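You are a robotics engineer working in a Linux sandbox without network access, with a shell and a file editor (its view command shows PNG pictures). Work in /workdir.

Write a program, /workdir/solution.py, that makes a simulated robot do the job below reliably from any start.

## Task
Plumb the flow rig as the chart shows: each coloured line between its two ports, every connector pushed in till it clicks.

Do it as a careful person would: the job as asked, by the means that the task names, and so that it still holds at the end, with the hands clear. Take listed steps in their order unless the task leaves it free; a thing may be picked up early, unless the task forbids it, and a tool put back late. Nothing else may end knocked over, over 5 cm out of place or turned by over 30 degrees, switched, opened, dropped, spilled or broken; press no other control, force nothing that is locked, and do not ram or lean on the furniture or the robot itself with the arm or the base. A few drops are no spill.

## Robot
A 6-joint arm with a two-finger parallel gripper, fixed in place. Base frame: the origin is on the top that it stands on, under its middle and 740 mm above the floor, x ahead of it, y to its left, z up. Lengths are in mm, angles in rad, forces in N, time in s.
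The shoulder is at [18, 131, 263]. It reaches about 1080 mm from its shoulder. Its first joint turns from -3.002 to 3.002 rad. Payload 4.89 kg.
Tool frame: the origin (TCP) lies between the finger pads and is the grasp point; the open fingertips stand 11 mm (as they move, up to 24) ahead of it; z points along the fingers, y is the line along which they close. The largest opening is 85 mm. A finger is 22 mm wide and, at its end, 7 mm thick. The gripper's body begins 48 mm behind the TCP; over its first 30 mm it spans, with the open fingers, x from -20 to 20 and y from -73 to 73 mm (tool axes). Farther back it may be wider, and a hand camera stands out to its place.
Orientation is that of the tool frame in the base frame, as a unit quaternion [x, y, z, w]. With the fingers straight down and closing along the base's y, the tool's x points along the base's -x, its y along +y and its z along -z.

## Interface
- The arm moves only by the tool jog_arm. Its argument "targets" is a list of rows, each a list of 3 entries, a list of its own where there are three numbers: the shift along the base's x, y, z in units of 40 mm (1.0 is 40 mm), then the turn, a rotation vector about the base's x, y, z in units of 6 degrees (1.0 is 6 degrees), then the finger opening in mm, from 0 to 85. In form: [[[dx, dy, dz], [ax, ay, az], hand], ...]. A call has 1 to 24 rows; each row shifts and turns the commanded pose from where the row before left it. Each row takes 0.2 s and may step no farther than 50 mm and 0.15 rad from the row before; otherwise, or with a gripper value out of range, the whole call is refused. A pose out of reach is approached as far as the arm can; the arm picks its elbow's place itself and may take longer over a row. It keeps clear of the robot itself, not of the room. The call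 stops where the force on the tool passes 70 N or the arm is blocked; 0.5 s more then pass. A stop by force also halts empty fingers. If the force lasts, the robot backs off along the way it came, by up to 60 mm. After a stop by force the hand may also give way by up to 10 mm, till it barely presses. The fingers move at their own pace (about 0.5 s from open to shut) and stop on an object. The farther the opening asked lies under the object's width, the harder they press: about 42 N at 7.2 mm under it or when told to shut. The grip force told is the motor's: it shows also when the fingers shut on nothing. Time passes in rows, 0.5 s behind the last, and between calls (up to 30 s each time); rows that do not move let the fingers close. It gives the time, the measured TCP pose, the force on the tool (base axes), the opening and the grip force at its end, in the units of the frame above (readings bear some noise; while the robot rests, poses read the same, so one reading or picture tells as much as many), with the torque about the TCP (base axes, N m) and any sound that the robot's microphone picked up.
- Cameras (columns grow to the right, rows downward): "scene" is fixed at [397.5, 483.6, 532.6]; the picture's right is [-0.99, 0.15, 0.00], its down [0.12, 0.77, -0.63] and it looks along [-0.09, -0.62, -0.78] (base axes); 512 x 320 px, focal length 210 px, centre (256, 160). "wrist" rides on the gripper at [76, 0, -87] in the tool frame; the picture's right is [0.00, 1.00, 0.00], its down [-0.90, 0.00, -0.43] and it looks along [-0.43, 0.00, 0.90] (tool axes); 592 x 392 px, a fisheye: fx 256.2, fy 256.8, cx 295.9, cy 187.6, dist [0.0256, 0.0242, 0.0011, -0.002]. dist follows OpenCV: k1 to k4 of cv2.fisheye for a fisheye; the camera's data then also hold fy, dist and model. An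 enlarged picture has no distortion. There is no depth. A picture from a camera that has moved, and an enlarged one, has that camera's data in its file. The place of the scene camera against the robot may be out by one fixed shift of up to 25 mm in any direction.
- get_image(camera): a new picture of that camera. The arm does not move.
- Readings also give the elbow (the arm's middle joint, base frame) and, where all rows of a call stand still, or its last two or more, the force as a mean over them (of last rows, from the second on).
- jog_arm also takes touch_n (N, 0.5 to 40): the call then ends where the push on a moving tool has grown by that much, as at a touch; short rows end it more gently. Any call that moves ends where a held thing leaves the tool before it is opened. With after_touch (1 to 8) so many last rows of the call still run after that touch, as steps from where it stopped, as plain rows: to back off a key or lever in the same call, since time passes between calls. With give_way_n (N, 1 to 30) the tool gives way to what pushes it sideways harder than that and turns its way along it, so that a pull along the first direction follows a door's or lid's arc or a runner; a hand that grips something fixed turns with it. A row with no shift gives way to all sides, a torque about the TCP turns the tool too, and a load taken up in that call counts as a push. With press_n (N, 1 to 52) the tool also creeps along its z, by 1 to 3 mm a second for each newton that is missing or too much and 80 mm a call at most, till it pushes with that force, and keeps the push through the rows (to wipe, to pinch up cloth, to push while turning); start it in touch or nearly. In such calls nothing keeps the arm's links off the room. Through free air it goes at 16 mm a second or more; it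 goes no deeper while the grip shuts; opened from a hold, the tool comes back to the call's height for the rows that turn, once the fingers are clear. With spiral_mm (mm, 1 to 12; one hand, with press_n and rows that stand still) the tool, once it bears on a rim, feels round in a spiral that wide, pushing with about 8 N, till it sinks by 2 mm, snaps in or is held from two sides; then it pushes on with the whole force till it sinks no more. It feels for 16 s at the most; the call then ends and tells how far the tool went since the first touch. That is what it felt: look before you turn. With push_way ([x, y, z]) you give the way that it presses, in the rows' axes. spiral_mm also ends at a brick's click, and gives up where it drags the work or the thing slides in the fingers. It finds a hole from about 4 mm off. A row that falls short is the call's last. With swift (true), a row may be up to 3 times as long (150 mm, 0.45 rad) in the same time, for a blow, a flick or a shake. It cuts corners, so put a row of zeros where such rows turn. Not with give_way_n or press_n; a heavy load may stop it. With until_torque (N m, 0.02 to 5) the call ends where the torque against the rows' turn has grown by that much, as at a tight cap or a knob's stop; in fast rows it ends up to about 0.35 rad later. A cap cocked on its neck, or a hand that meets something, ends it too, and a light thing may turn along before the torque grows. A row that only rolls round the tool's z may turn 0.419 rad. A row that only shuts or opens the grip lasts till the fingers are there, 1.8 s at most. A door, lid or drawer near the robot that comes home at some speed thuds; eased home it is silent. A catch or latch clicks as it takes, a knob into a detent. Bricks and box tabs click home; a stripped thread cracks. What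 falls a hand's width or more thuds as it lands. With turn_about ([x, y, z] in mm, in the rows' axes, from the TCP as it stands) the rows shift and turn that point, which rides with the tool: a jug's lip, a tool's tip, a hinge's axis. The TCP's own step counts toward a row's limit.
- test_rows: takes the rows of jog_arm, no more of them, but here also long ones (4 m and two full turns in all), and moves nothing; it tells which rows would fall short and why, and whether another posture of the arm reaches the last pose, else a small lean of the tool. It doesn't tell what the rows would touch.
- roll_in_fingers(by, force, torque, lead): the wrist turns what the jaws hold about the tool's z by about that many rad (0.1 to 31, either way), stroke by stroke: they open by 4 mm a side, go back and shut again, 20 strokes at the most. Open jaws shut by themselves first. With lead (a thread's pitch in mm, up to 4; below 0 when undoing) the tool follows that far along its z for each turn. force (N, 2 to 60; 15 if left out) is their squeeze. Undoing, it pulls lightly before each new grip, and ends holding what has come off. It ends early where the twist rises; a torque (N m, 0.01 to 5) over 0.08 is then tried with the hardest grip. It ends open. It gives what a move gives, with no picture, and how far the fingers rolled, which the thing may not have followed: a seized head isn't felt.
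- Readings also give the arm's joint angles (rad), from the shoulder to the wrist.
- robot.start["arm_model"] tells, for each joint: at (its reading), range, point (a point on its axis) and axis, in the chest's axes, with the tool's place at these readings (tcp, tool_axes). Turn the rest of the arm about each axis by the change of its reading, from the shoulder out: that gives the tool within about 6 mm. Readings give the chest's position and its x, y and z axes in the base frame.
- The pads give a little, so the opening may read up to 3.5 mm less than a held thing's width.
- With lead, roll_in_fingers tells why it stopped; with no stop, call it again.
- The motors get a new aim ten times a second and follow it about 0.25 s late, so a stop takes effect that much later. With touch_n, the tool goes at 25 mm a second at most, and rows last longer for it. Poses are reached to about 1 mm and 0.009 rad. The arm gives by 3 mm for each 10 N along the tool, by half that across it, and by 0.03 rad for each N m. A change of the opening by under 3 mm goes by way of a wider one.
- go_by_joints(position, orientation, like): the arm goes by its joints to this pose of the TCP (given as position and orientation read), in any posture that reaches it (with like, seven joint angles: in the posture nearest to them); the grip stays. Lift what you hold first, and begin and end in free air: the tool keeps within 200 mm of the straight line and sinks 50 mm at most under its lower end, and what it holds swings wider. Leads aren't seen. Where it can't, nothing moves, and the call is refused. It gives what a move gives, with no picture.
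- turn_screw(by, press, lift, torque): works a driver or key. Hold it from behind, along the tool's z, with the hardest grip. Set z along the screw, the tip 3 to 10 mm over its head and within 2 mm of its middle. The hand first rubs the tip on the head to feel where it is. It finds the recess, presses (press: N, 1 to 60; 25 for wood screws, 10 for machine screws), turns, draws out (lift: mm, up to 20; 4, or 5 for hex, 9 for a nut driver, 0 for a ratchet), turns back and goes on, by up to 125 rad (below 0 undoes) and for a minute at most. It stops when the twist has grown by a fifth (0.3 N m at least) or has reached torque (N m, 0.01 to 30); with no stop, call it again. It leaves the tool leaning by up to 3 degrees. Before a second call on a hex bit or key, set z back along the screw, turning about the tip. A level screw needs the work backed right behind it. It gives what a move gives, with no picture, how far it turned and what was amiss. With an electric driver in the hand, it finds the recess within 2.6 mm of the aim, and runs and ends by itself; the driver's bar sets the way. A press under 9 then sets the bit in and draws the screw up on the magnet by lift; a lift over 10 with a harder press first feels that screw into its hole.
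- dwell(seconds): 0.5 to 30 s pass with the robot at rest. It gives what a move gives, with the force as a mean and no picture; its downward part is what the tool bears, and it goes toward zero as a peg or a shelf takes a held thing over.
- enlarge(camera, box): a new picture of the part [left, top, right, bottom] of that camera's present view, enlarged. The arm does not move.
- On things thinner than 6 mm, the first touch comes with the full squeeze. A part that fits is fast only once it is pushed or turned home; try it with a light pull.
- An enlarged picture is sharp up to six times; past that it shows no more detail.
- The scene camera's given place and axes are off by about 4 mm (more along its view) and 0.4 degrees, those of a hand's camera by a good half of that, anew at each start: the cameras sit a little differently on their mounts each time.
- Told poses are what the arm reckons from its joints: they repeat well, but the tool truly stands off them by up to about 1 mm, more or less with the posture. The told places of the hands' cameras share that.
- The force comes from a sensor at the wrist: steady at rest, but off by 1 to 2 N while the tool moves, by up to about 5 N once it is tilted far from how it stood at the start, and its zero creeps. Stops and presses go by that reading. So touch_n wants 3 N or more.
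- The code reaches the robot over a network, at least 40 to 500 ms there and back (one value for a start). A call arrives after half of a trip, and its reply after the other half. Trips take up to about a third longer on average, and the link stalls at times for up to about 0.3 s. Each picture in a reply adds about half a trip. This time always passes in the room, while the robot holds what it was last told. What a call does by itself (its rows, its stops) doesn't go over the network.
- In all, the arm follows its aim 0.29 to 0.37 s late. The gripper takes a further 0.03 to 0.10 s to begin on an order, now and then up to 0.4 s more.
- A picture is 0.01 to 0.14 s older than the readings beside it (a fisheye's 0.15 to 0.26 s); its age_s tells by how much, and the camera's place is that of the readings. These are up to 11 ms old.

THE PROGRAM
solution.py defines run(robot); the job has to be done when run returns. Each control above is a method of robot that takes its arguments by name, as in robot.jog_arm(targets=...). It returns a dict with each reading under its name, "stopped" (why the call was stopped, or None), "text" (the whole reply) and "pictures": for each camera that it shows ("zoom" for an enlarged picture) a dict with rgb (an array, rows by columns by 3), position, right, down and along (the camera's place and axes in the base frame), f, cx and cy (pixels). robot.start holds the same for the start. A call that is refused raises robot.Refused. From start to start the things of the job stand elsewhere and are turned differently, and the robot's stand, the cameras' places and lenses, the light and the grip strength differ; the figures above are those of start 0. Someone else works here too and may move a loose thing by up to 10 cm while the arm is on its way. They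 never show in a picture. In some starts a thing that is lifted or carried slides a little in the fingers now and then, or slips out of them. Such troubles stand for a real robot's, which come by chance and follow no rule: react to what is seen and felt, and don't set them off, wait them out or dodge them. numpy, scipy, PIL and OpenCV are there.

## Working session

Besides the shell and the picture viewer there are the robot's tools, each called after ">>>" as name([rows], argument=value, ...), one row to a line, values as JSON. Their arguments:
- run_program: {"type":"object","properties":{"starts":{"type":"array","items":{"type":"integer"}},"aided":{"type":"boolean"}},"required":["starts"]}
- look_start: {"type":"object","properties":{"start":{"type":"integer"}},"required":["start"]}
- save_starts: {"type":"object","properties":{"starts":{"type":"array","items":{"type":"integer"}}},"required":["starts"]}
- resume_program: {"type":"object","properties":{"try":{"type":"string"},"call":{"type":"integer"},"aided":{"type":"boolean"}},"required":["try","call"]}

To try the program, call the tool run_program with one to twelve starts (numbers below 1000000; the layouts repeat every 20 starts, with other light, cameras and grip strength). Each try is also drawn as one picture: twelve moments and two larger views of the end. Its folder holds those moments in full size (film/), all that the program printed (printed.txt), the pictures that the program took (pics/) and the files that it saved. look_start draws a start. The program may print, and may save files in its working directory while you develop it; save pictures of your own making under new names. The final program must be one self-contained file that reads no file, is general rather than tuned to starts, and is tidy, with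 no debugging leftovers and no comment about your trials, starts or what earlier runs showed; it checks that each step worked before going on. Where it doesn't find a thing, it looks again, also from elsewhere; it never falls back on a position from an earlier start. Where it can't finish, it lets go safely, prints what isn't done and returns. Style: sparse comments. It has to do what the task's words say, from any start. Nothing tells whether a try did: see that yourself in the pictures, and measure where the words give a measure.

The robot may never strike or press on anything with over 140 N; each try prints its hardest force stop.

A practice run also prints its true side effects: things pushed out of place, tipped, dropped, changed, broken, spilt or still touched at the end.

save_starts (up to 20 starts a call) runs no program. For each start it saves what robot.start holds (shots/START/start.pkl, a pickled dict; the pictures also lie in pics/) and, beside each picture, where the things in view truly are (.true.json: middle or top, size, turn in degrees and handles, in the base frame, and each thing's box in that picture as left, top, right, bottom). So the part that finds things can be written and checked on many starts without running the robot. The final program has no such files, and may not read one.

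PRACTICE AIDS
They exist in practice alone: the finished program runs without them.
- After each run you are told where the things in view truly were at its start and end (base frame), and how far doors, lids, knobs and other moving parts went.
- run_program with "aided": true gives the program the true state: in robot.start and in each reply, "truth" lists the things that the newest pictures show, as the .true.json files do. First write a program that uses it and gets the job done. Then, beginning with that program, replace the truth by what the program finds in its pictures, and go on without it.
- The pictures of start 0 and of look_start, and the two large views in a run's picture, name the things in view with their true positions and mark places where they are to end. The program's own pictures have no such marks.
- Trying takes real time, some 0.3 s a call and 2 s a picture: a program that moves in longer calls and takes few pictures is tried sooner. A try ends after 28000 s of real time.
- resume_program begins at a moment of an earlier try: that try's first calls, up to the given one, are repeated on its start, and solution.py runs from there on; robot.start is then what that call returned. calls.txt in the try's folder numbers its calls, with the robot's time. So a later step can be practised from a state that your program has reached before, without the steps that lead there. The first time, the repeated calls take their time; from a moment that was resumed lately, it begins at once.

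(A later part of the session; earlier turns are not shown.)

View /workdir/runs/030_start203/film.png

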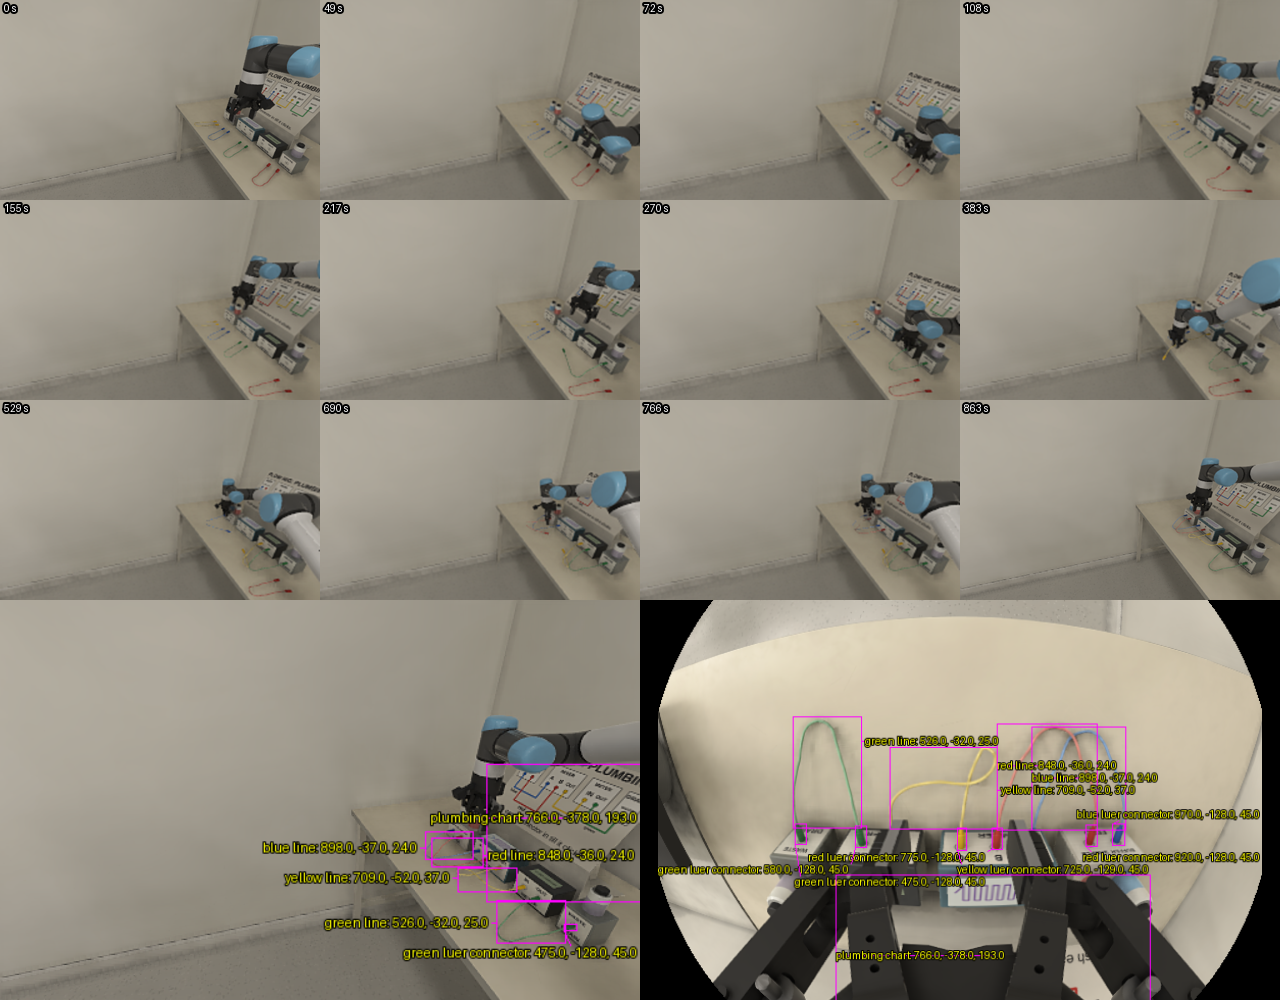

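View /workdir/dev/a.png

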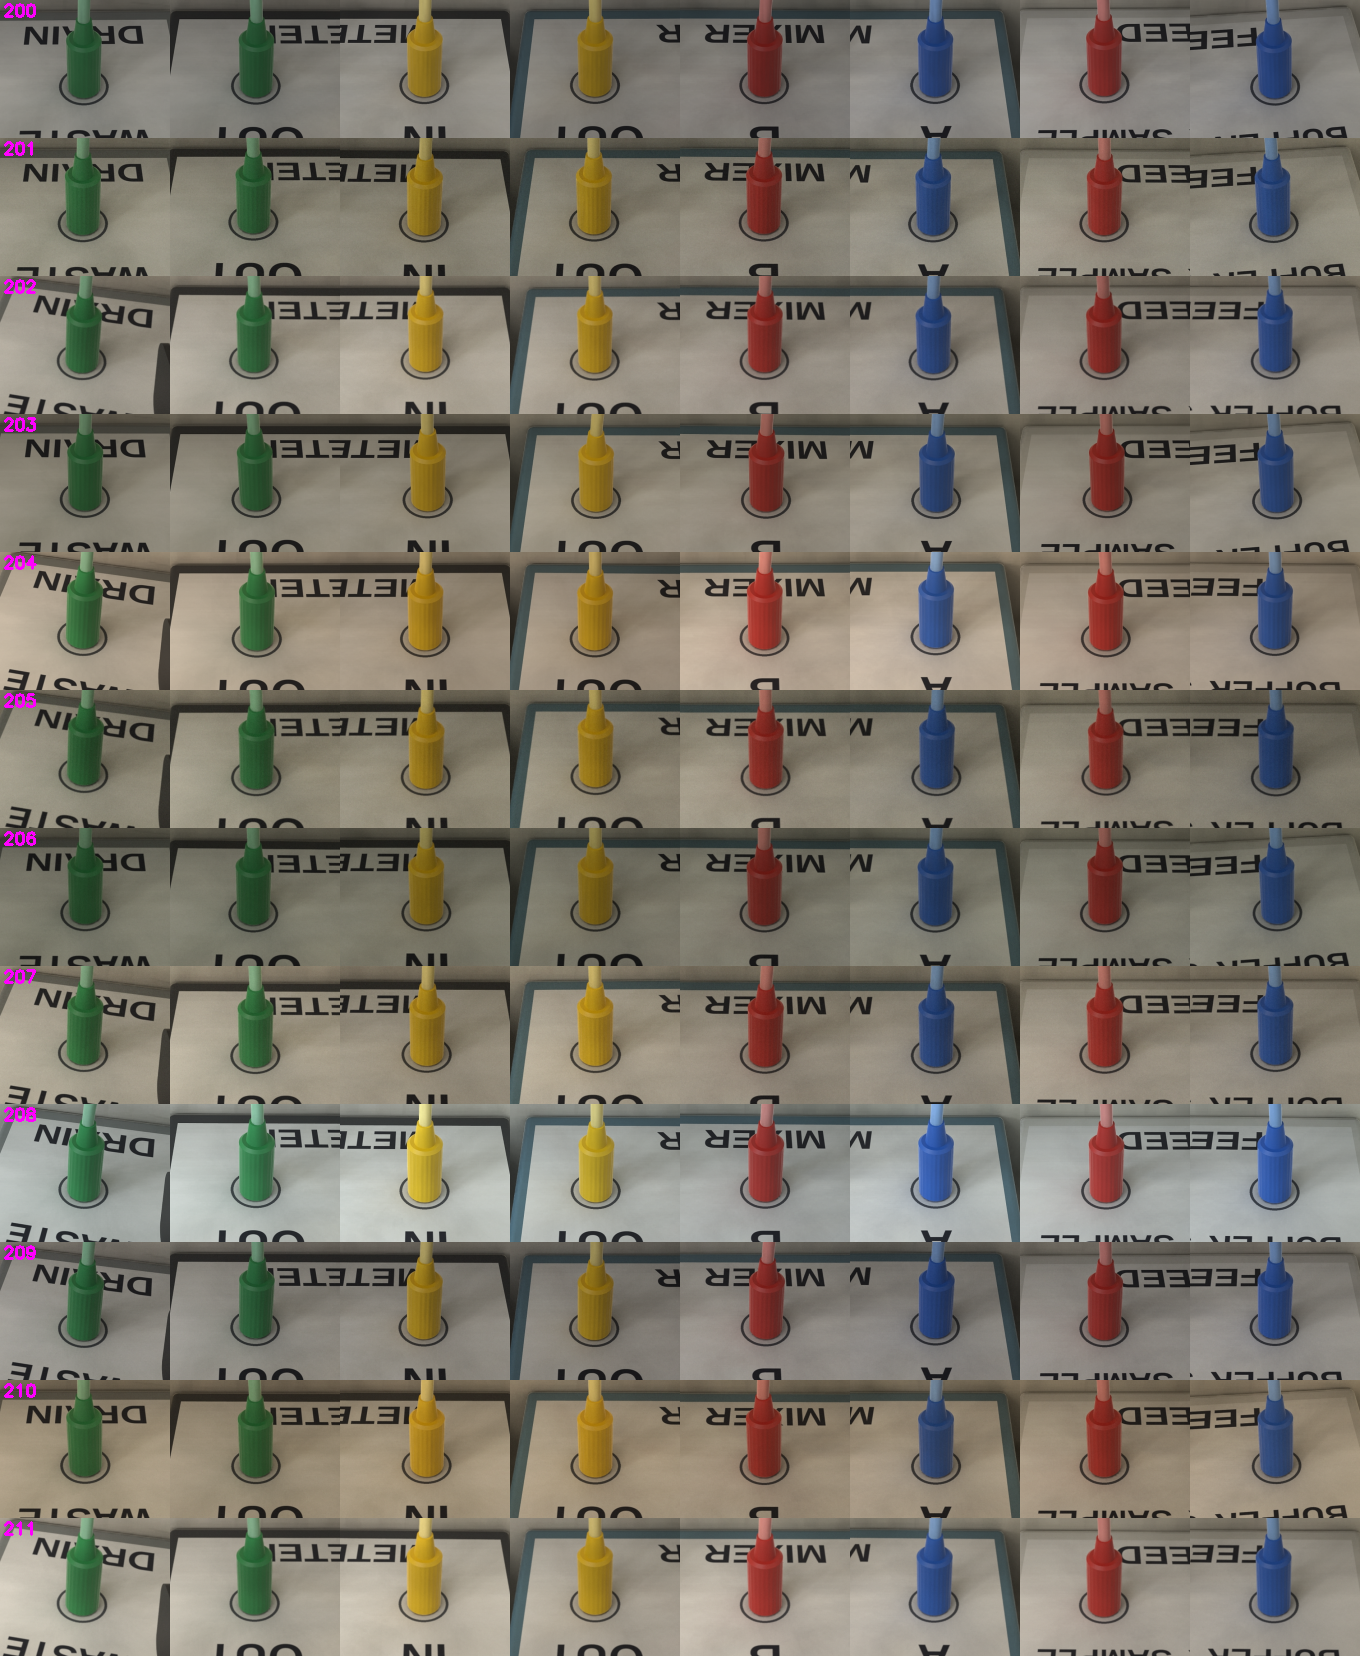

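```bash
cd /workdir && md5sum solution.py && wc -l solution.py && ls runs | tail -5 && grep -n "open(\|imwrite\|pickle\|truth\|np.save" solution.py
```

```text
fe006cda09fc55c11299ff19079c4c45  solution.py
1344 solution.py
030_start207
030_start208
030_start209
030_start210
030_start211
```

>>> run_program(starts=[212,213,214,215,216,217,218,219,31742,508163,664089,990011])

```text
start 212: the program ran to its end; ended at 670 s after 409 calls; force stops 0; side effects: none; picture: runs/031_start212/film.png
truly, at the start (base frame, mm): blue line middle [878.0, 11.0, 8.0]; red line middle [549.0, 97.0, 3.0]; red luer connector middle [579.0, -1.0, 6.0], turned -175.0 degrees; red luer connector middle [536.0, -5.0, 6.0], turned -175.0 degrees; yellow line middle [918.0, 106.0, 3.0]; green line middle [661.0, 0.0, 3.0]; plumbing chart middle [723.0, -382.0, 193.0], turned -180.0 degrees
truly, at the end (base frame, mm): blue line middle [898.0, -37.0, 25.0]; blue luer connector middle [970.0, -128.0, 45.0], turned 0.0 degrees; red line middle [849.0, -36.0, 25.0]; red luer connector middle [920.0, -128.0, 45.0], turned -180.0 degrees; red luer connector middle [775.0, -128.0, 45.0], turned 180.0 degrees; yellow line middle [678.0, -33.0, 23.0]; yellow luer connector middle [725.0, -128.0, 45.0], turned -180.0 degrees; green line middle [527.0, -32.0, 25.0]; green luer connector middle [580.0, -128.0, 45.0], turned -179.0 degrees; green luer connector middle [475.0, -128.0, 45.0], turned 180.0 degrees; plumbing chart middle [723.0, -382.0, 193.0], turned -180.0 degrees
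All lines are plugged as the chart shows.

start 213: the program ran to its end; ended at 692 s after 393 calls; force stops 0; side effects: none; picture: runs/031_start213/film.png
truly, at the start (base frame, mm): blue line middle [847.0, 69.0, 3.0]; red line middle [462.0, 13.0, 3.0]; red luer connector middle [516.0, -75.0, 6.0], turned -161.0 degrees; red luer connector middle [474.0, -89.0, 6.0], turned -161.0 degrees; yellow line middle [900.0, 1.0, 3.0]; yellow luer connector middle [900.0, -99.0, 6.0], turned 173.0 degrees; yellow luer connector middle [857.0, -94.0, 6.0], turned 173.0 degrees; green line middle [722.0, 3.0, 3.0]; green luer connector middle [695.0, -96.0, 6.0], turned 152.0 degrees; green luer connector middle [656.0, -76.0, 6.0], turned 152.0 degrees; plumbing chart middle [817.0, -383.0, 193.0], turned 179.0 degrees
truly, at the end (base frame, mm): blue line middle [898.0, -37.0, 24.0]; blue luer connector middle [970.0, -128.0, 45.0], turned -179.0 degrees; red line middle [849.0, -36.0, 23.0]; red luer connector middle [920.0, -128.0, 45.0], turned 180.0 degrees; red luer connector middle [775.0, -128.0, 45.0], turned -180.0 degrees; yellow line middle [683.0, -33.0, 23.0]; yellow luer connector middle [725.0, -128.0, 45.0], turned -180.0 degrees; green line middle [527.0, -32.0, 25.0]; green luer connector middle [580.0, -128.0, 45.0], turned -180.0 degrees; green luer connector middle [475.0, -128.0, 45.0], turned 180.0 degrees; plumbing chart middle [817.0, -383.0, 193.0], turned 179.0 degrees
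All lines are plugged as the chart shows.

start 214: the program ran to its end; ended at 768 s after 441 calls; force stops 0; side effects: none; picture: runs/031_start214/film.png
truly, at the start (base frame, mm): blue line middle [180.0, 549.0, 3.0]; blue luer connector middle [269.0, 498.0, 6.0], turned -132.0 degrees; blue luer connector middle [240.0, 465.0, 6.0], turned -132.0 degrees; red line middle [63.0, 436.0, 3.0]; red luer connector middle [144.0, 373.0, 6.0], turned -140.0 degrees; red luer connector middle [110.0, 344.0, 6.0], turned -140.0 degrees; yellow line middle [305.0, 693.0, 3.0]; yellow luer connector middle [359.0, 605.0, 6.0], turned -161.0 degrees; yellow luer connector middle [317.0, 591.0, 6.0], turned -161.0 degrees; green line middle [112.0, 495.0, 3.0]; green luer connector middle [196.0, 436.0, 6.0], turned -138.0 degrees; green luer connector middle [164.0, 406.0, 6.0], turned -138.0 degrees
truly, at the end (base frame, mm): blue line middle [307.0, 608.0, 22.0]; blue luer connector middle [423.0, 595.0, 45.0], turned -135.0 degrees; blue luer connector middle [321.0, 493.0, 45.0], turned -135.0 degrees; red line middle [273.0, 576.0, 24.0]; red luer connector middle [388.0, 560.0, 45.0], turned -135.0 degrees; red luer connector middle [285.0, 457.0, 45.0], turned -135.0 degrees; yellow line middle [150.0, 457.0, 23.0]; yellow luer connector middle [250.0, 422.0, 45.0], turned -135.0 degrees; yellow luer connector middle [183.0, 355.0, 45.0], turned -135.0 degrees; green line middle [42.0, 350.0, 25.0]; green luer connector middle [147.0, 319.0, 45.0], turned -136.0 degrees; green luer connector middle [73.0, 245.0, 45.0], turned -135.0 degrees; plumbing chart middle [512.0, 300.0, 193.0], turned -137.0 degrees
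Looking again: stopped in row 8: the held thing left the tool; the commanded pose is now the measured one
All lines are plugged as the chart shows.

start 215: the program ran to its end; ended at 783 s after 491 calls; force stops 0; side effects: none; picture: runs/031_start215/film.png
truly, at the start (base frame, mm): blue line middle [179.0, 575.0, 6.0]; blue luer connector middle [245.0, 500.0, 6.0], turned -145.0 degrees; blue luer connector middle [209.0, 475.0, 6.0], turned -145.0 degrees; red line middle [65.0, 399.0, 3.0]; red luer connector middle [106.0, 305.0, 6.0], turned -169.0 degrees; red luer connector middle [63.0, 296.0, 6.0], turned -169.0 degrees; yellow line middle [152.0, 669.0, 3.0]; yellow luer connector middle [238.0, 612.0, 6.0], turned -136.0 degrees; yellow luer connector middle [207.0, 581.0, 6.0], turned -136.0 degrees; green line middle [61.0, 567.0, 3.0]; green luer connector middle [161.0, 542.0, 6.0], turned -116.0 degrees; green luer connector middle [141.0, 503.0, 6.0], turned -116.0 degrees
truly, at the end (base frame, mm): blue line middle [313.0, 613.0, 24.0]; blue luer connector middle [423.0, 595.0, 45.0], turned -135.0 degrees; blue luer connector middle [321.0, 493.0, 45.0], turned -135.0 degrees; red line middle [272.0, 575.0, 25.0]; red luer connector middle [388.0, 560.0, 45.0], turned -135.0 degrees; red luer connector middle [285.0, 457.0, 45.0], turned -135.0 degrees; yellow line middle [149.0, 457.0, 23.0]; yellow luer connector middle [250.0, 422.0, 45.0], turned -135.0 degrees; green line middle [43.0, 350.0, 23.0]; green luer connector middle [147.0, 319.0, 45.0], turned -135.0 degrees; green luer connector middle [73.0, 245.0, 45.0], turned -135.0 degrees; plumbing chart middle [432.0, 243.0, 193.0], turned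 -133.0 degrees
Looking again: stopped in row 12: the held thing left the tool; the commanded pose is now the measured one
Looking again: stopped in row 9: the held thing left the tool; the commanded pose is now the measured one
All lines are plugged as the chart shows.

start 216: the program ran to its end; ended at 690 s after 415 calls; force stops 0; side effects: none; picture: runs/031_start216/film.png
truly, at the start (base frame, mm): blue line middle [751.0, 73.0, 3.0]; blue luer connector middle [796.0, -19.0, 6.0], turned -166.0 degrees; blue luer connector middle [754.0, -30.0, 6.0], turned -166.0 degrees; red line middle [551.0, 34.0, 3.0]; red luer connector middle [597.0, -58.0, 6.0], turned -166.0 degrees; red luer connector middle [554.0, -68.0, 6.0], turned -166.0 degrees; yellow line middle [833.0, 29.0, 3.0]; yellow luer connector middle [875.0, -65.0, 6.0], turned -168.0 degrees; yellow luer connector middle [832.0, -74.0, 6.0], turned -168.0 degrees; green line middle [689.0, 52.0, 3.0]; green luer connector middle [712.0, -49.0, 6.0], turned -180.0 degrees; green luer connector middle [668.0, -49.0, 6.0], turned -180.0 degrees
truly, at the end (base frame, mm): blue line middle [898.0, -37.0, 23.0]; blue luer connector middle [970.0, -129.0, 45.0], turned -180.0 degrees; red line middle [849.0, -37.0, 24.0]; red luer connector middle [920.0, -129.0, 45.0], turned 180.0 degrees; red luer connector middle [775.0, -129.0, 45.0], turned 180.0 degrees; yellow line middle [680.0, -33.0, 23.0]; yellow luer connector middle [725.0, -129.0, 45.0], turned 179.0 degrees; green line middle [527.0, -33.0, 25.0]; green luer connector middle [580.0, -129.0, 45.0], turned -180.0 degrees; green luer connector middle [475.0, -129.0, 45.0], turned 180.0 degrees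; plumbing chart middle [744.0, -411.0, 193.0], turned 176.0 degrees
Looking again: there is no room for the fingers
All lines are plugged as the chart shows.

start 217: the program ran to its end; ended at 812 s after 414 calls; force stops 0; side effects: none; picture: runs/031_start217/film.png
truly, at the start (base frame, mm): blue line middle [131.0, 519.0, 4.0]; blue luer connector middle [233.0, 510.0, 6.0], turned -108.0 degrees; blue luer connector middle [220.0, 468.0, 6.0], turned -108.0 degrees; red line middle [-60.0, 387.0, 3.0]; red luer connector middle [41.0, 366.0, 6.0], turned -114.0 degrees; red luer connector middle [23.0, 326.0, 6.0], turned -114.0 degrees; yellow line middle [259.0, 634.0, 3.0]; yellow luer connector middle [348.0, 582.0, 6.0], turned -133.0 degrees; yellow luer connector middle [319.0, 550.0, 6.0], turned -133.0 degrees; green line middle [124.0, 516.0, 6.0]; green luer connector middle [154.0, 423.0, 7.0], turned 26.0 degrees; green luer connector middle [124.0, 417.0, 6.0], turned -5.0 degrees; plumbing chart middle [490.0, 268.0, 193.0], turned -137.0 degrees
truly, at the end (base frame, mm): blue line middle [307.0, 608.0, 26.0]; blue luer connector middle [423.0, 595.0, 45.0], turned 45.0 degrees; red line middle [273.0, 576.0, 24.0]; red luer connector middle [388.0, 560.0, 45.0], turned -135.0 degrees; red luer connector middle [285.0, 457.0, 45.0], turned -135.0 degrees; yellow line middle [148.0, 455.0, 24.0]; yellow luer connector middle [250.0, 422.0, 45.0], turned -135.0 degrees; green line middle [43.0, 350.0, 26.0]; green luer connector middle [73.0, 245.0, 45.0], turned 44.0 degrees; green luer connector middle [147.0, 319.0, 45.0], turned 45.0 degrees; plumbing chart middle [490.0, 268.0, 193.0], turned -137.0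 degrees
All lines are plugged as the chart shows.

start 218: the program ran to its end; ended at 644 s after 368 calls; force stops 0; side effects: none; picture: runs/031_start218/film.png
truly, at the start (base frame, mm): blue line middle [761.0, 10.0, 4.0]; red line middle [641.0, 103.0, 3.0]; red luer connector middle [664.0, 2.0, 6.0], turned -179.0 degrees; red luer connector middle [620.0, 2.0, 6.0], turned -179.0 degrees; yellow line middle [848.0, 1.0, 3.0]; yellow luer connector middle [877.0, -98.0, 6.0], turned -176.0 degrees; yellow luer connector middle [833.0, -101.0, 6.0], turned -176.0 degrees; green line middle [727.0, 112.0, 3.0]; green luer connector middle [738.0, 10.0, 6.0], turned 174.0 degrees; green luer connector middle [694.0, 15.0, 6.0], turned 174.0 degrees; plumbing chart middle [738.0, -394.0, 193.0], turned 178.0 degrees
truly, at the end (base frame, mm): blue line middle [896.0, -38.0, 22.0]; blue luer connector middle [970.0, -128.0, 45.0], turned -180.0 degrees; red line middle [846.0, -36.0, 23.0]; red luer connector middle [920.0, -129.0, 45.0], turned -180.0 degrees; red luer connector middle [775.0, -128.0, 45.0], turned 180.0 degrees; yellow line middle [678.0, -33.0, 23.0]; yellow luer connector middle [725.0, -128.0, 45.0], turned 180.0 degrees; green line middle [527.0, -33.0, 24.0]; green luer connector middle [580.0, -128.0, 45.0], turned 180.0 degrees; green luer connector middle [475.0, -128.0, 45.0], turned 180.0 degrees; plumbing chart middle [738.0, -394.0, 193.0], turned 178.0 degrees
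All lines are plugged as the chart shows.

start 219: the program ran to its end; ended at 758 s after 396 calls; force stops 0; side effects: none; picture: runs/031_start219/film.png
truly, at the start (base frame, mm): blue line middle [177.0, 582.0, 3.0]; blue luer connector middle [246.0, 507.0, 6.0], turned -150.0 degrees; blue luer connector middle [208.0, 485.0, 6.0], turned -150.0 degrees; red line middle [-67.0, 400.0, 3.0]; red luer connector middle [34.0, 381.0, 6.0], turned -113.0 degrees; red luer connector middle [17.0, 341.0, 6.0], turned -113.0 degrees; yellow line middle [275.0, 727.0, 3.0]; yellow luer connector middle [313.0, 631.0, 6.0], turned -171.0 degrees; yellow luer connector middle [269.0, 624.0, 6.0], turned -171.0 degrees; green line middle [67.0, 489.0, 3.0]; green luer connector middle [135.0, 411.0, 6.0], turned -151.0 degrees; green luer connector middle [96.0, 390.0, 6.0], turned -151.0 degrees
truly, at the end (base frame, mm): blue line middle [307.0, 609.0, 24.0]; blue luer connector middle [423.0, 595.0, 45.0], turned -135.0 degrees; blue luer connector middle [321.0, 493.0, 45.0], turned -135.0 degrees; red line middle [273.0, 575.0, 24.0]; red luer connector middle [388.0, 560.0, 45.0], turned -135.0 degrees; red luer connector middle [285.0, 457.0, 45.0], turned -135.0 degrees; yellow line middle [150.0, 457.0, 24.0]; yellow luer connector middle [250.0, 422.0, 46.0], turned -135.0 degrees; yellow luer connector middle [183.0, 355.0, 45.0], turned -135.0 degrees; green line middle [42.0, 349.0, 25.0]; green luer connector middle [147.0, 319.0, 45.0], turned -135.0 degrees; green luer connector middle [73.0, 245.0, 45.0], turned -135.0 degrees; plumbing chart middle [444.0, 226.0, 193.0], turned -135.0 degrees
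All lines are plugged as the chart shows.

start 31742: the program ran to its end; ended at 665 s after 428 calls; force stops 0; side effects: none; picture: runs/031_start31742/film.png
truly, at the start (base frame, mm): blue line middle [209.0, 607.0, 3.0]; blue luer connector middle [296.0, 554.0, 6.0], turned -134.0 degrees; blue luer connector middle [265.0, 522.0, 6.0], turned -134.0 degrees; red line middle [43.0, 468.0, 3.0]; red luer connector middle [88.0, 375.0, 6.0], turned -166.0 degrees; red luer connector middle [45.0, 365.0, 6.0], turned -166.0 degrees; yellow line middle [192.0, 691.0, 3.0]; yellow luer connector middle [292.0, 665.0, 6.0], turned -117.0 degrees; yellow luer connector middle [272.0, 626.0, 6.0], turned -117.0 degrees; green line middle [128.0, 577.0, 3.0]; green luer connector middle [168.0, 482.0, 6.0], turned -170.0 degrees; green luer connector middle [125.0, 474.0, 6.0], turned -170.0 degrees; plumbing chart middle [427.0, 261.0, 193.0], turned -137.0 degrees
truly, at the end (base frame, mm): blue line middle [307.0, 609.0, 24.0]; blue luer connector middle [423.0, 595.0, 45.0], turned -135.0 degrees; blue luer connector middle [321.0, 493.0, 45.0], turned -135.0 degrees; red line middle [273.0, 575.0, 24.0]; red luer connector middle [388.0, 560.0, 45.0], turned -134.0 degrees; red luer connector middle [285.0, 457.0, 45.0], turned -135.0 degrees; yellow line middle [146.0, 454.0, 24.0]; yellow luer connector middle [250.0, 422.0, 45.0], turned -135.0 degrees; green line middle [43.0, 351.0, 25.0]; green luer connector middle [147.0, 319.0, 45.0], turned -135.0 degrees; green luer connector middle [73.0, 245.0, 45.0], turned -135.0 degrees; plumbing chart middle [427.0, 261.0, 193.0], turned -137.0 degrees
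Looking again: stopped in row 10: the held thing left the tool; the commanded pose is now the measured one
Looking again: stopped in row 4: the held thing left the tool; the commanded pose is now the measured one
All lines are plugged as the chart shows.

start 508163: the program ran to its end; ended at 708 s after 443 calls; force stops 0; side effects: none; picture: runs/031_start508163/film.png
truly, at the start (base frame, mm): blue line middle [816.0, 50.0, 3.0]; red line middle [463.0, 10.0, 3.0]; red luer connector middle [514.0, -79.0, 6.0], turned -162.0 degrees; red luer connector middle [472.0, -92.0, 6.0], turned -162.0 degrees; yellow line middle [964.0, 65.0, 3.0]; yellow luer connector middle [964.0, -38.0, 6.0], turned 168.0 degrees; green line middle [658.0, 38.0, 3.0]; green luer connector middle [664.0, -65.0, 6.0], turned -164.0 degrees; plumbing chart middle [766.0, -378.0, 193.0], turned 177.0 degrees
truly, at the end (base frame, mm): blue line middle [898.0, -37.0, 24.0]; blue luer connector middle [970.0, -128.0, 45.0], turned -180.0 degrees; red line middle [849.0, -36.0, 24.0]; red luer connector middle [920.0, -128.0, 45.0], turned 180.0 degrees; red luer connector middle [775.0, -128.0, 45.0], turned -180.0 degrees; yellow line middle [677.0, -33.0, 23.0]; yellow luer connector middle [725.0, -128.0, 45.0], turned 180.0 degrees; green line middle [527.0, -32.0, 25.0]; green luer connector middle [580.0, -128.0, 45.0], turned -180.0 degrees; green luer connector middle [475.0, -128.0, 45.0], turned 180.0 degrees; plumbing chart middle [766.0, -378.0, 193.0], turned 177.0 degrees
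Looking again: stopped in row 10: the held thing left the tool; the commanded pose is now the measured one
Looking again: stopped in row 8: the held thing left the tool; the commanded pose is now the measured one
All lines are plugged as the chart shows.

start 664089: the program ran to its end; ended at 806 s after 446 calls; force stops 0; side effects: none; picture: runs/031_start664089/film.png
truly, at the start (base frame, mm): blue line middle [145.0, 592.0, 3.0]; blue luer connector middle [246.0, 577.0, 6.0], turned -111.0 degrees; blue luer connector middle [231.0, 536.0, 6.0], turned -111.0 degrees; red line middle [61.0, 420.0, 3.0]; red luer connector middle [138.0, 351.0, 6.0], turned -144.0 degrees; red luer connector middle [103.0, 325.0, 6.0], turned -144.0 degrees; yellow line middle [350.0, 728.0, 3.0]; yellow luer connector middle [410.0, 644.0, 6.0], turned -157.0 degrees; yellow luer connector middle [369.0, 627.0, 6.0], turned -157.0 degrees; green line middle [62.0, 563.0, 3.0]; green luer connector middle [159.0, 528.0, 6.0], turned -122.0 degrees; green luer connector middle [136.0, 491.0, 6.0], turned -122.0 degrees
truly, at the end (base frame, mm): blue line middle [306.0, 608.0, 23.0]; blue luer connector middle [423.0, 595.0, 45.0], turned -135.0 degrees; blue luer connector middle [321.0, 493.0, 45.0], turned -135.0 degrees; red line middle [273.0, 576.0, 24.0]; red luer connector middle [388.0, 560.0, 45.0], turned -135.0 degrees; red luer connector middle [285.0, 457.0, 45.0], turned -135.0 degrees; yellow line middle [150.0, 458.0, 23.0]; yellow luer connector middle [250.0, 422.0, 45.0], turned -135.0 degrees; yellow luer connector middle [183.0, 355.0, 45.0], turned -135.0 degrees; green line middle [42.0, 350.0, 25.0]; green luer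 connector middle [147.0, 319.0, 45.0], turned -134.0 degrees; green luer connector middle [73.0, 245.0, 45.0], turned -135.0 degrees; plumbing chart middle [392.0, 192.0, 193.0], turned -133.0 degrees
All lines are plugged as the chart shows.

start 990011: the program ran to its end; ended at 800 s after 402 calls; force stops 0; side effects: none; picture: runs/031_start990011/film.png
truly, at the start (base frame, mm): blue line middle [212.0, 586.0, 3.0]; blue luer connector middle [312.0, 563.0, 6.0], turned -115.0 degrees; blue luer connector middle [293.0, 524.0, 6.0], turned -115.0 degrees; red line middle [7.0, 457.0, 3.0]; red luer connector middle [70.0, 375.0, 6.0], turned -154.0 degrees; red luer connector middle [30.0, 356.0, 6.0], turned -154.0 degrees; yellow line middle [205.0, 713.0, 3.0]; yellow luer connector middle [275.0, 638.0, 6.0], turned -149.0 degrees; yellow luer connector middle [238.0, 616.0, 6.0], turned -149.0 degrees; green line middle [62.0, 543.0, 3.0]; green luer connector middle [159.0, 511.0, 6.0], turned -121.0 degrees; green luer connector middle [137.0, 473.0, 6.0], turned -121.0 degrees; plumbing chart middle [479.0, 257.0, 193.0], turned -138.0 degrees
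truly, at the end (base frame, mm): blue line middle [307.0, 609.0, 24.0]; blue luer connector middle [423.0, 595.0, 45.0], turned -135.0 degrees; blue luer connector middle [321.0, 493.0, 45.0], turned -135.0 degrees; red line middle [273.0, 576.0, 24.0]; red luer connector middle [388.0, 560.0, 45.0], turned -135.0 degrees; red luer connector middle [285.0, 457.0, 45.0], turned -135.0 degrees; yellow line middle [151.0, 459.0, 23.0]; yellow luer connector middle [250.0, 422.0, 45.0], turned -135.0 degrees; green line middle [42.0, 350.0, 26.0]; green luer connector middle [147.0, 319.0, 45.0], turned -135.0 degrees; green luer connector middle [73.0, 245.0, 45.0], turned -136.0 degrees; plumbing chart middle [479.0, 257.0, 193.0], turned -138.0 degrees
All lines are plugged as the chart shows.
```

```bash
cd /workdir && python3 dev/gaps.py 031; python3 dev/last8.py 031; grep -c 'left the tool' runs/031_*/printed.txt; grep -c 'left the tool' runs/030_*/printed.txt; cat dev/gaps.py; cat dev/last8.py
```

```text
212  0.17  0.07  0.10  0.12  0.12  0.30  0.10  0.23
213  0.12  0.19  0.12  0.15  0.30  0.13  0.13  0.16
214  0.07  0.24  0.05  0.07  0.06  0.08  0.35  0.07
215  0.38  0.11  0.17  0.22  0.12  0.11  0.16  0.18
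216  0.14  0.12  0.16  0.16  0.08  0.20  0.12  0.11
217  0.10  0.08  0.05  0.08  0.02  0.09  0.09  0.11
218  0.17  0.11  0.12  0.12  0.22  0.14  0.09  0.15
219  0.25  0.14  0.12  0.19  0.09  0.22  0.13  0.17
31742  0.10  0.15  0.12  0.10  0.10  0.33  0.23  0.16
508163  0.10  0.10  0.09  0.21  0.11  0.35  0.10  0.11
664089  0.23  0.09  0.12  0.19  0.09  0.21  0.21  0.43
990011  0.28  0.14  0.12  0.13  0.17  0.24  0.13  0.16
runs/031_start212/printed.txt:0
runs/031_start213/printed.txt:0
runs/031_start214/printed.txt:1
runs/031_start215/printed.txt:2
runs/031_start216/printed.txt:0
runs/031_start217/printed.txt:0
runs/031_start218/printed.txt:0
runs/031_start219/printed.txt:0
runs/031_start31742/printed.txt:2
runs/031_start508163/printed.txt:2
runs/031_start664089/printed.txt:0
runs/031_start990011/printed.txt:0
runs/030_start200/printed.txt:0
runs/030_start201/printed.txt:1
runs/030_start202/printed.txt:4
runs/030_start203/printed.txt:0
runs/030_start204/printed.txt:0
runs/030_start205/printed.txt:0
runs/030_start206/printed.txt:1
runs/030_start207/printed.txt:0
runs/030_start208/printed.txt:0
runs/030_start209/printed.txt:0
runs/030_start210/printed.txt:0
runs/030_start211/printed.txt:0
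import sys,glob,json,cv2,numpy as np
sys.path.insert(0,'/workdir/dev')
from lib import *
import lib
def ring_outline(view, at, axes):
    angles = np.tile(np.linspace(-0.2, np.pi + 0.2, 30), 2)
    radial = np.column_stack([np.cos(angles), 0 * angles, np.sin(angles)])
    model = radial * np.repeat(RING_RADII, 30)[:, None]
    outward = radial * np.repeat([-1, 1], 30)[:, None] @ axes.T
    return model, image_normals(view, at + model @ axes.T, np.cross(outward, axes[:, 1]), outward)
XS=[0,105,155,250,300,350,445,495]; COL='green green yellow yellow red blue red blue'.split()
def load(f,frame):
    j=json.load(open(f[:-4]+'.json')); j['rgb']=cv2.imread(f)[...,::-1]
    return View(j,frame,(CAMERA_AT,CAMERA_AXES))
def frame_of(s):
    if s%20 in (0,1,3,6,10,12,13,16,18): return np.array([475,-140.3,0.]),np.eye(3)
    R=turn(EZ*np.pi/4); return np.array([73,245,0.])-12*R[:,1],R
if __name__=='__main__':
  for run_ in sys.argv[1:]:
    for d in sorted(glob.glob(f'/workdir/runs/{run_}_start*'),key=lambda d:int(d.split('start')[1])):
        s=int(d.split('start')[1]); fr=frame_of(s)
        fs=sorted(glob.glob(d+'/pics/*_zoom.png'),key=lambda f:int(f.split('/')[-1].split('_')[0]))[-8:]
        out=[]
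        for k,f in enumerate(fs):
            v=load(f,fr)
            (p,_),fit=track((np.array([XS[k],0,45.]),np.eye(3)),[4,3,4,.001,.001,.001],[v],[v.darkness()],ring_outline,8,(1,.6,.4,.3))
            c=Connector(COL[k],p,axes_along(-EY)).refined([v],[6,0.3,0.01,0.001,0.05,0.05],4)
            out.append(f'{(c.at-p)[1]:5.2f}'+('' if min(fit,c.score)>0.6 else f'?{fit:.1f},{c.score:.1f}'))
        print(s,' '.join(out))
import sys,glob,cv2,numpy as np
rows=[]
for d in sorted(glob.glob(f'/workdir/runs/{sys.argv[1]}_start*'),key=lambda d:int(d.split('start')[1])):
    fs=sorted(glob.glob(d+'/pics/*_zoom.png'),key=lambda f:int(f.split('/')[-1].split('_')[0]))[-8:]
    r=[]
    for f in fs:
        im=cv2.imread(f); h,w=im.shape[:2]
        im=im[int(.2*h):int(.85*h),int(.1*w):int(.9*w)]
        r.append(cv2.resize(im,(170,138),interpolation=cv2.INTER_AREA))
    r=np.hstack(r); cv2.putText(r,d.split('start')[1],(3,16),0,0.55,(255,0,255),2); rows.append(r)
cv2.imwrite('/workdir/dev/a.png',np.vstack(rows))
```

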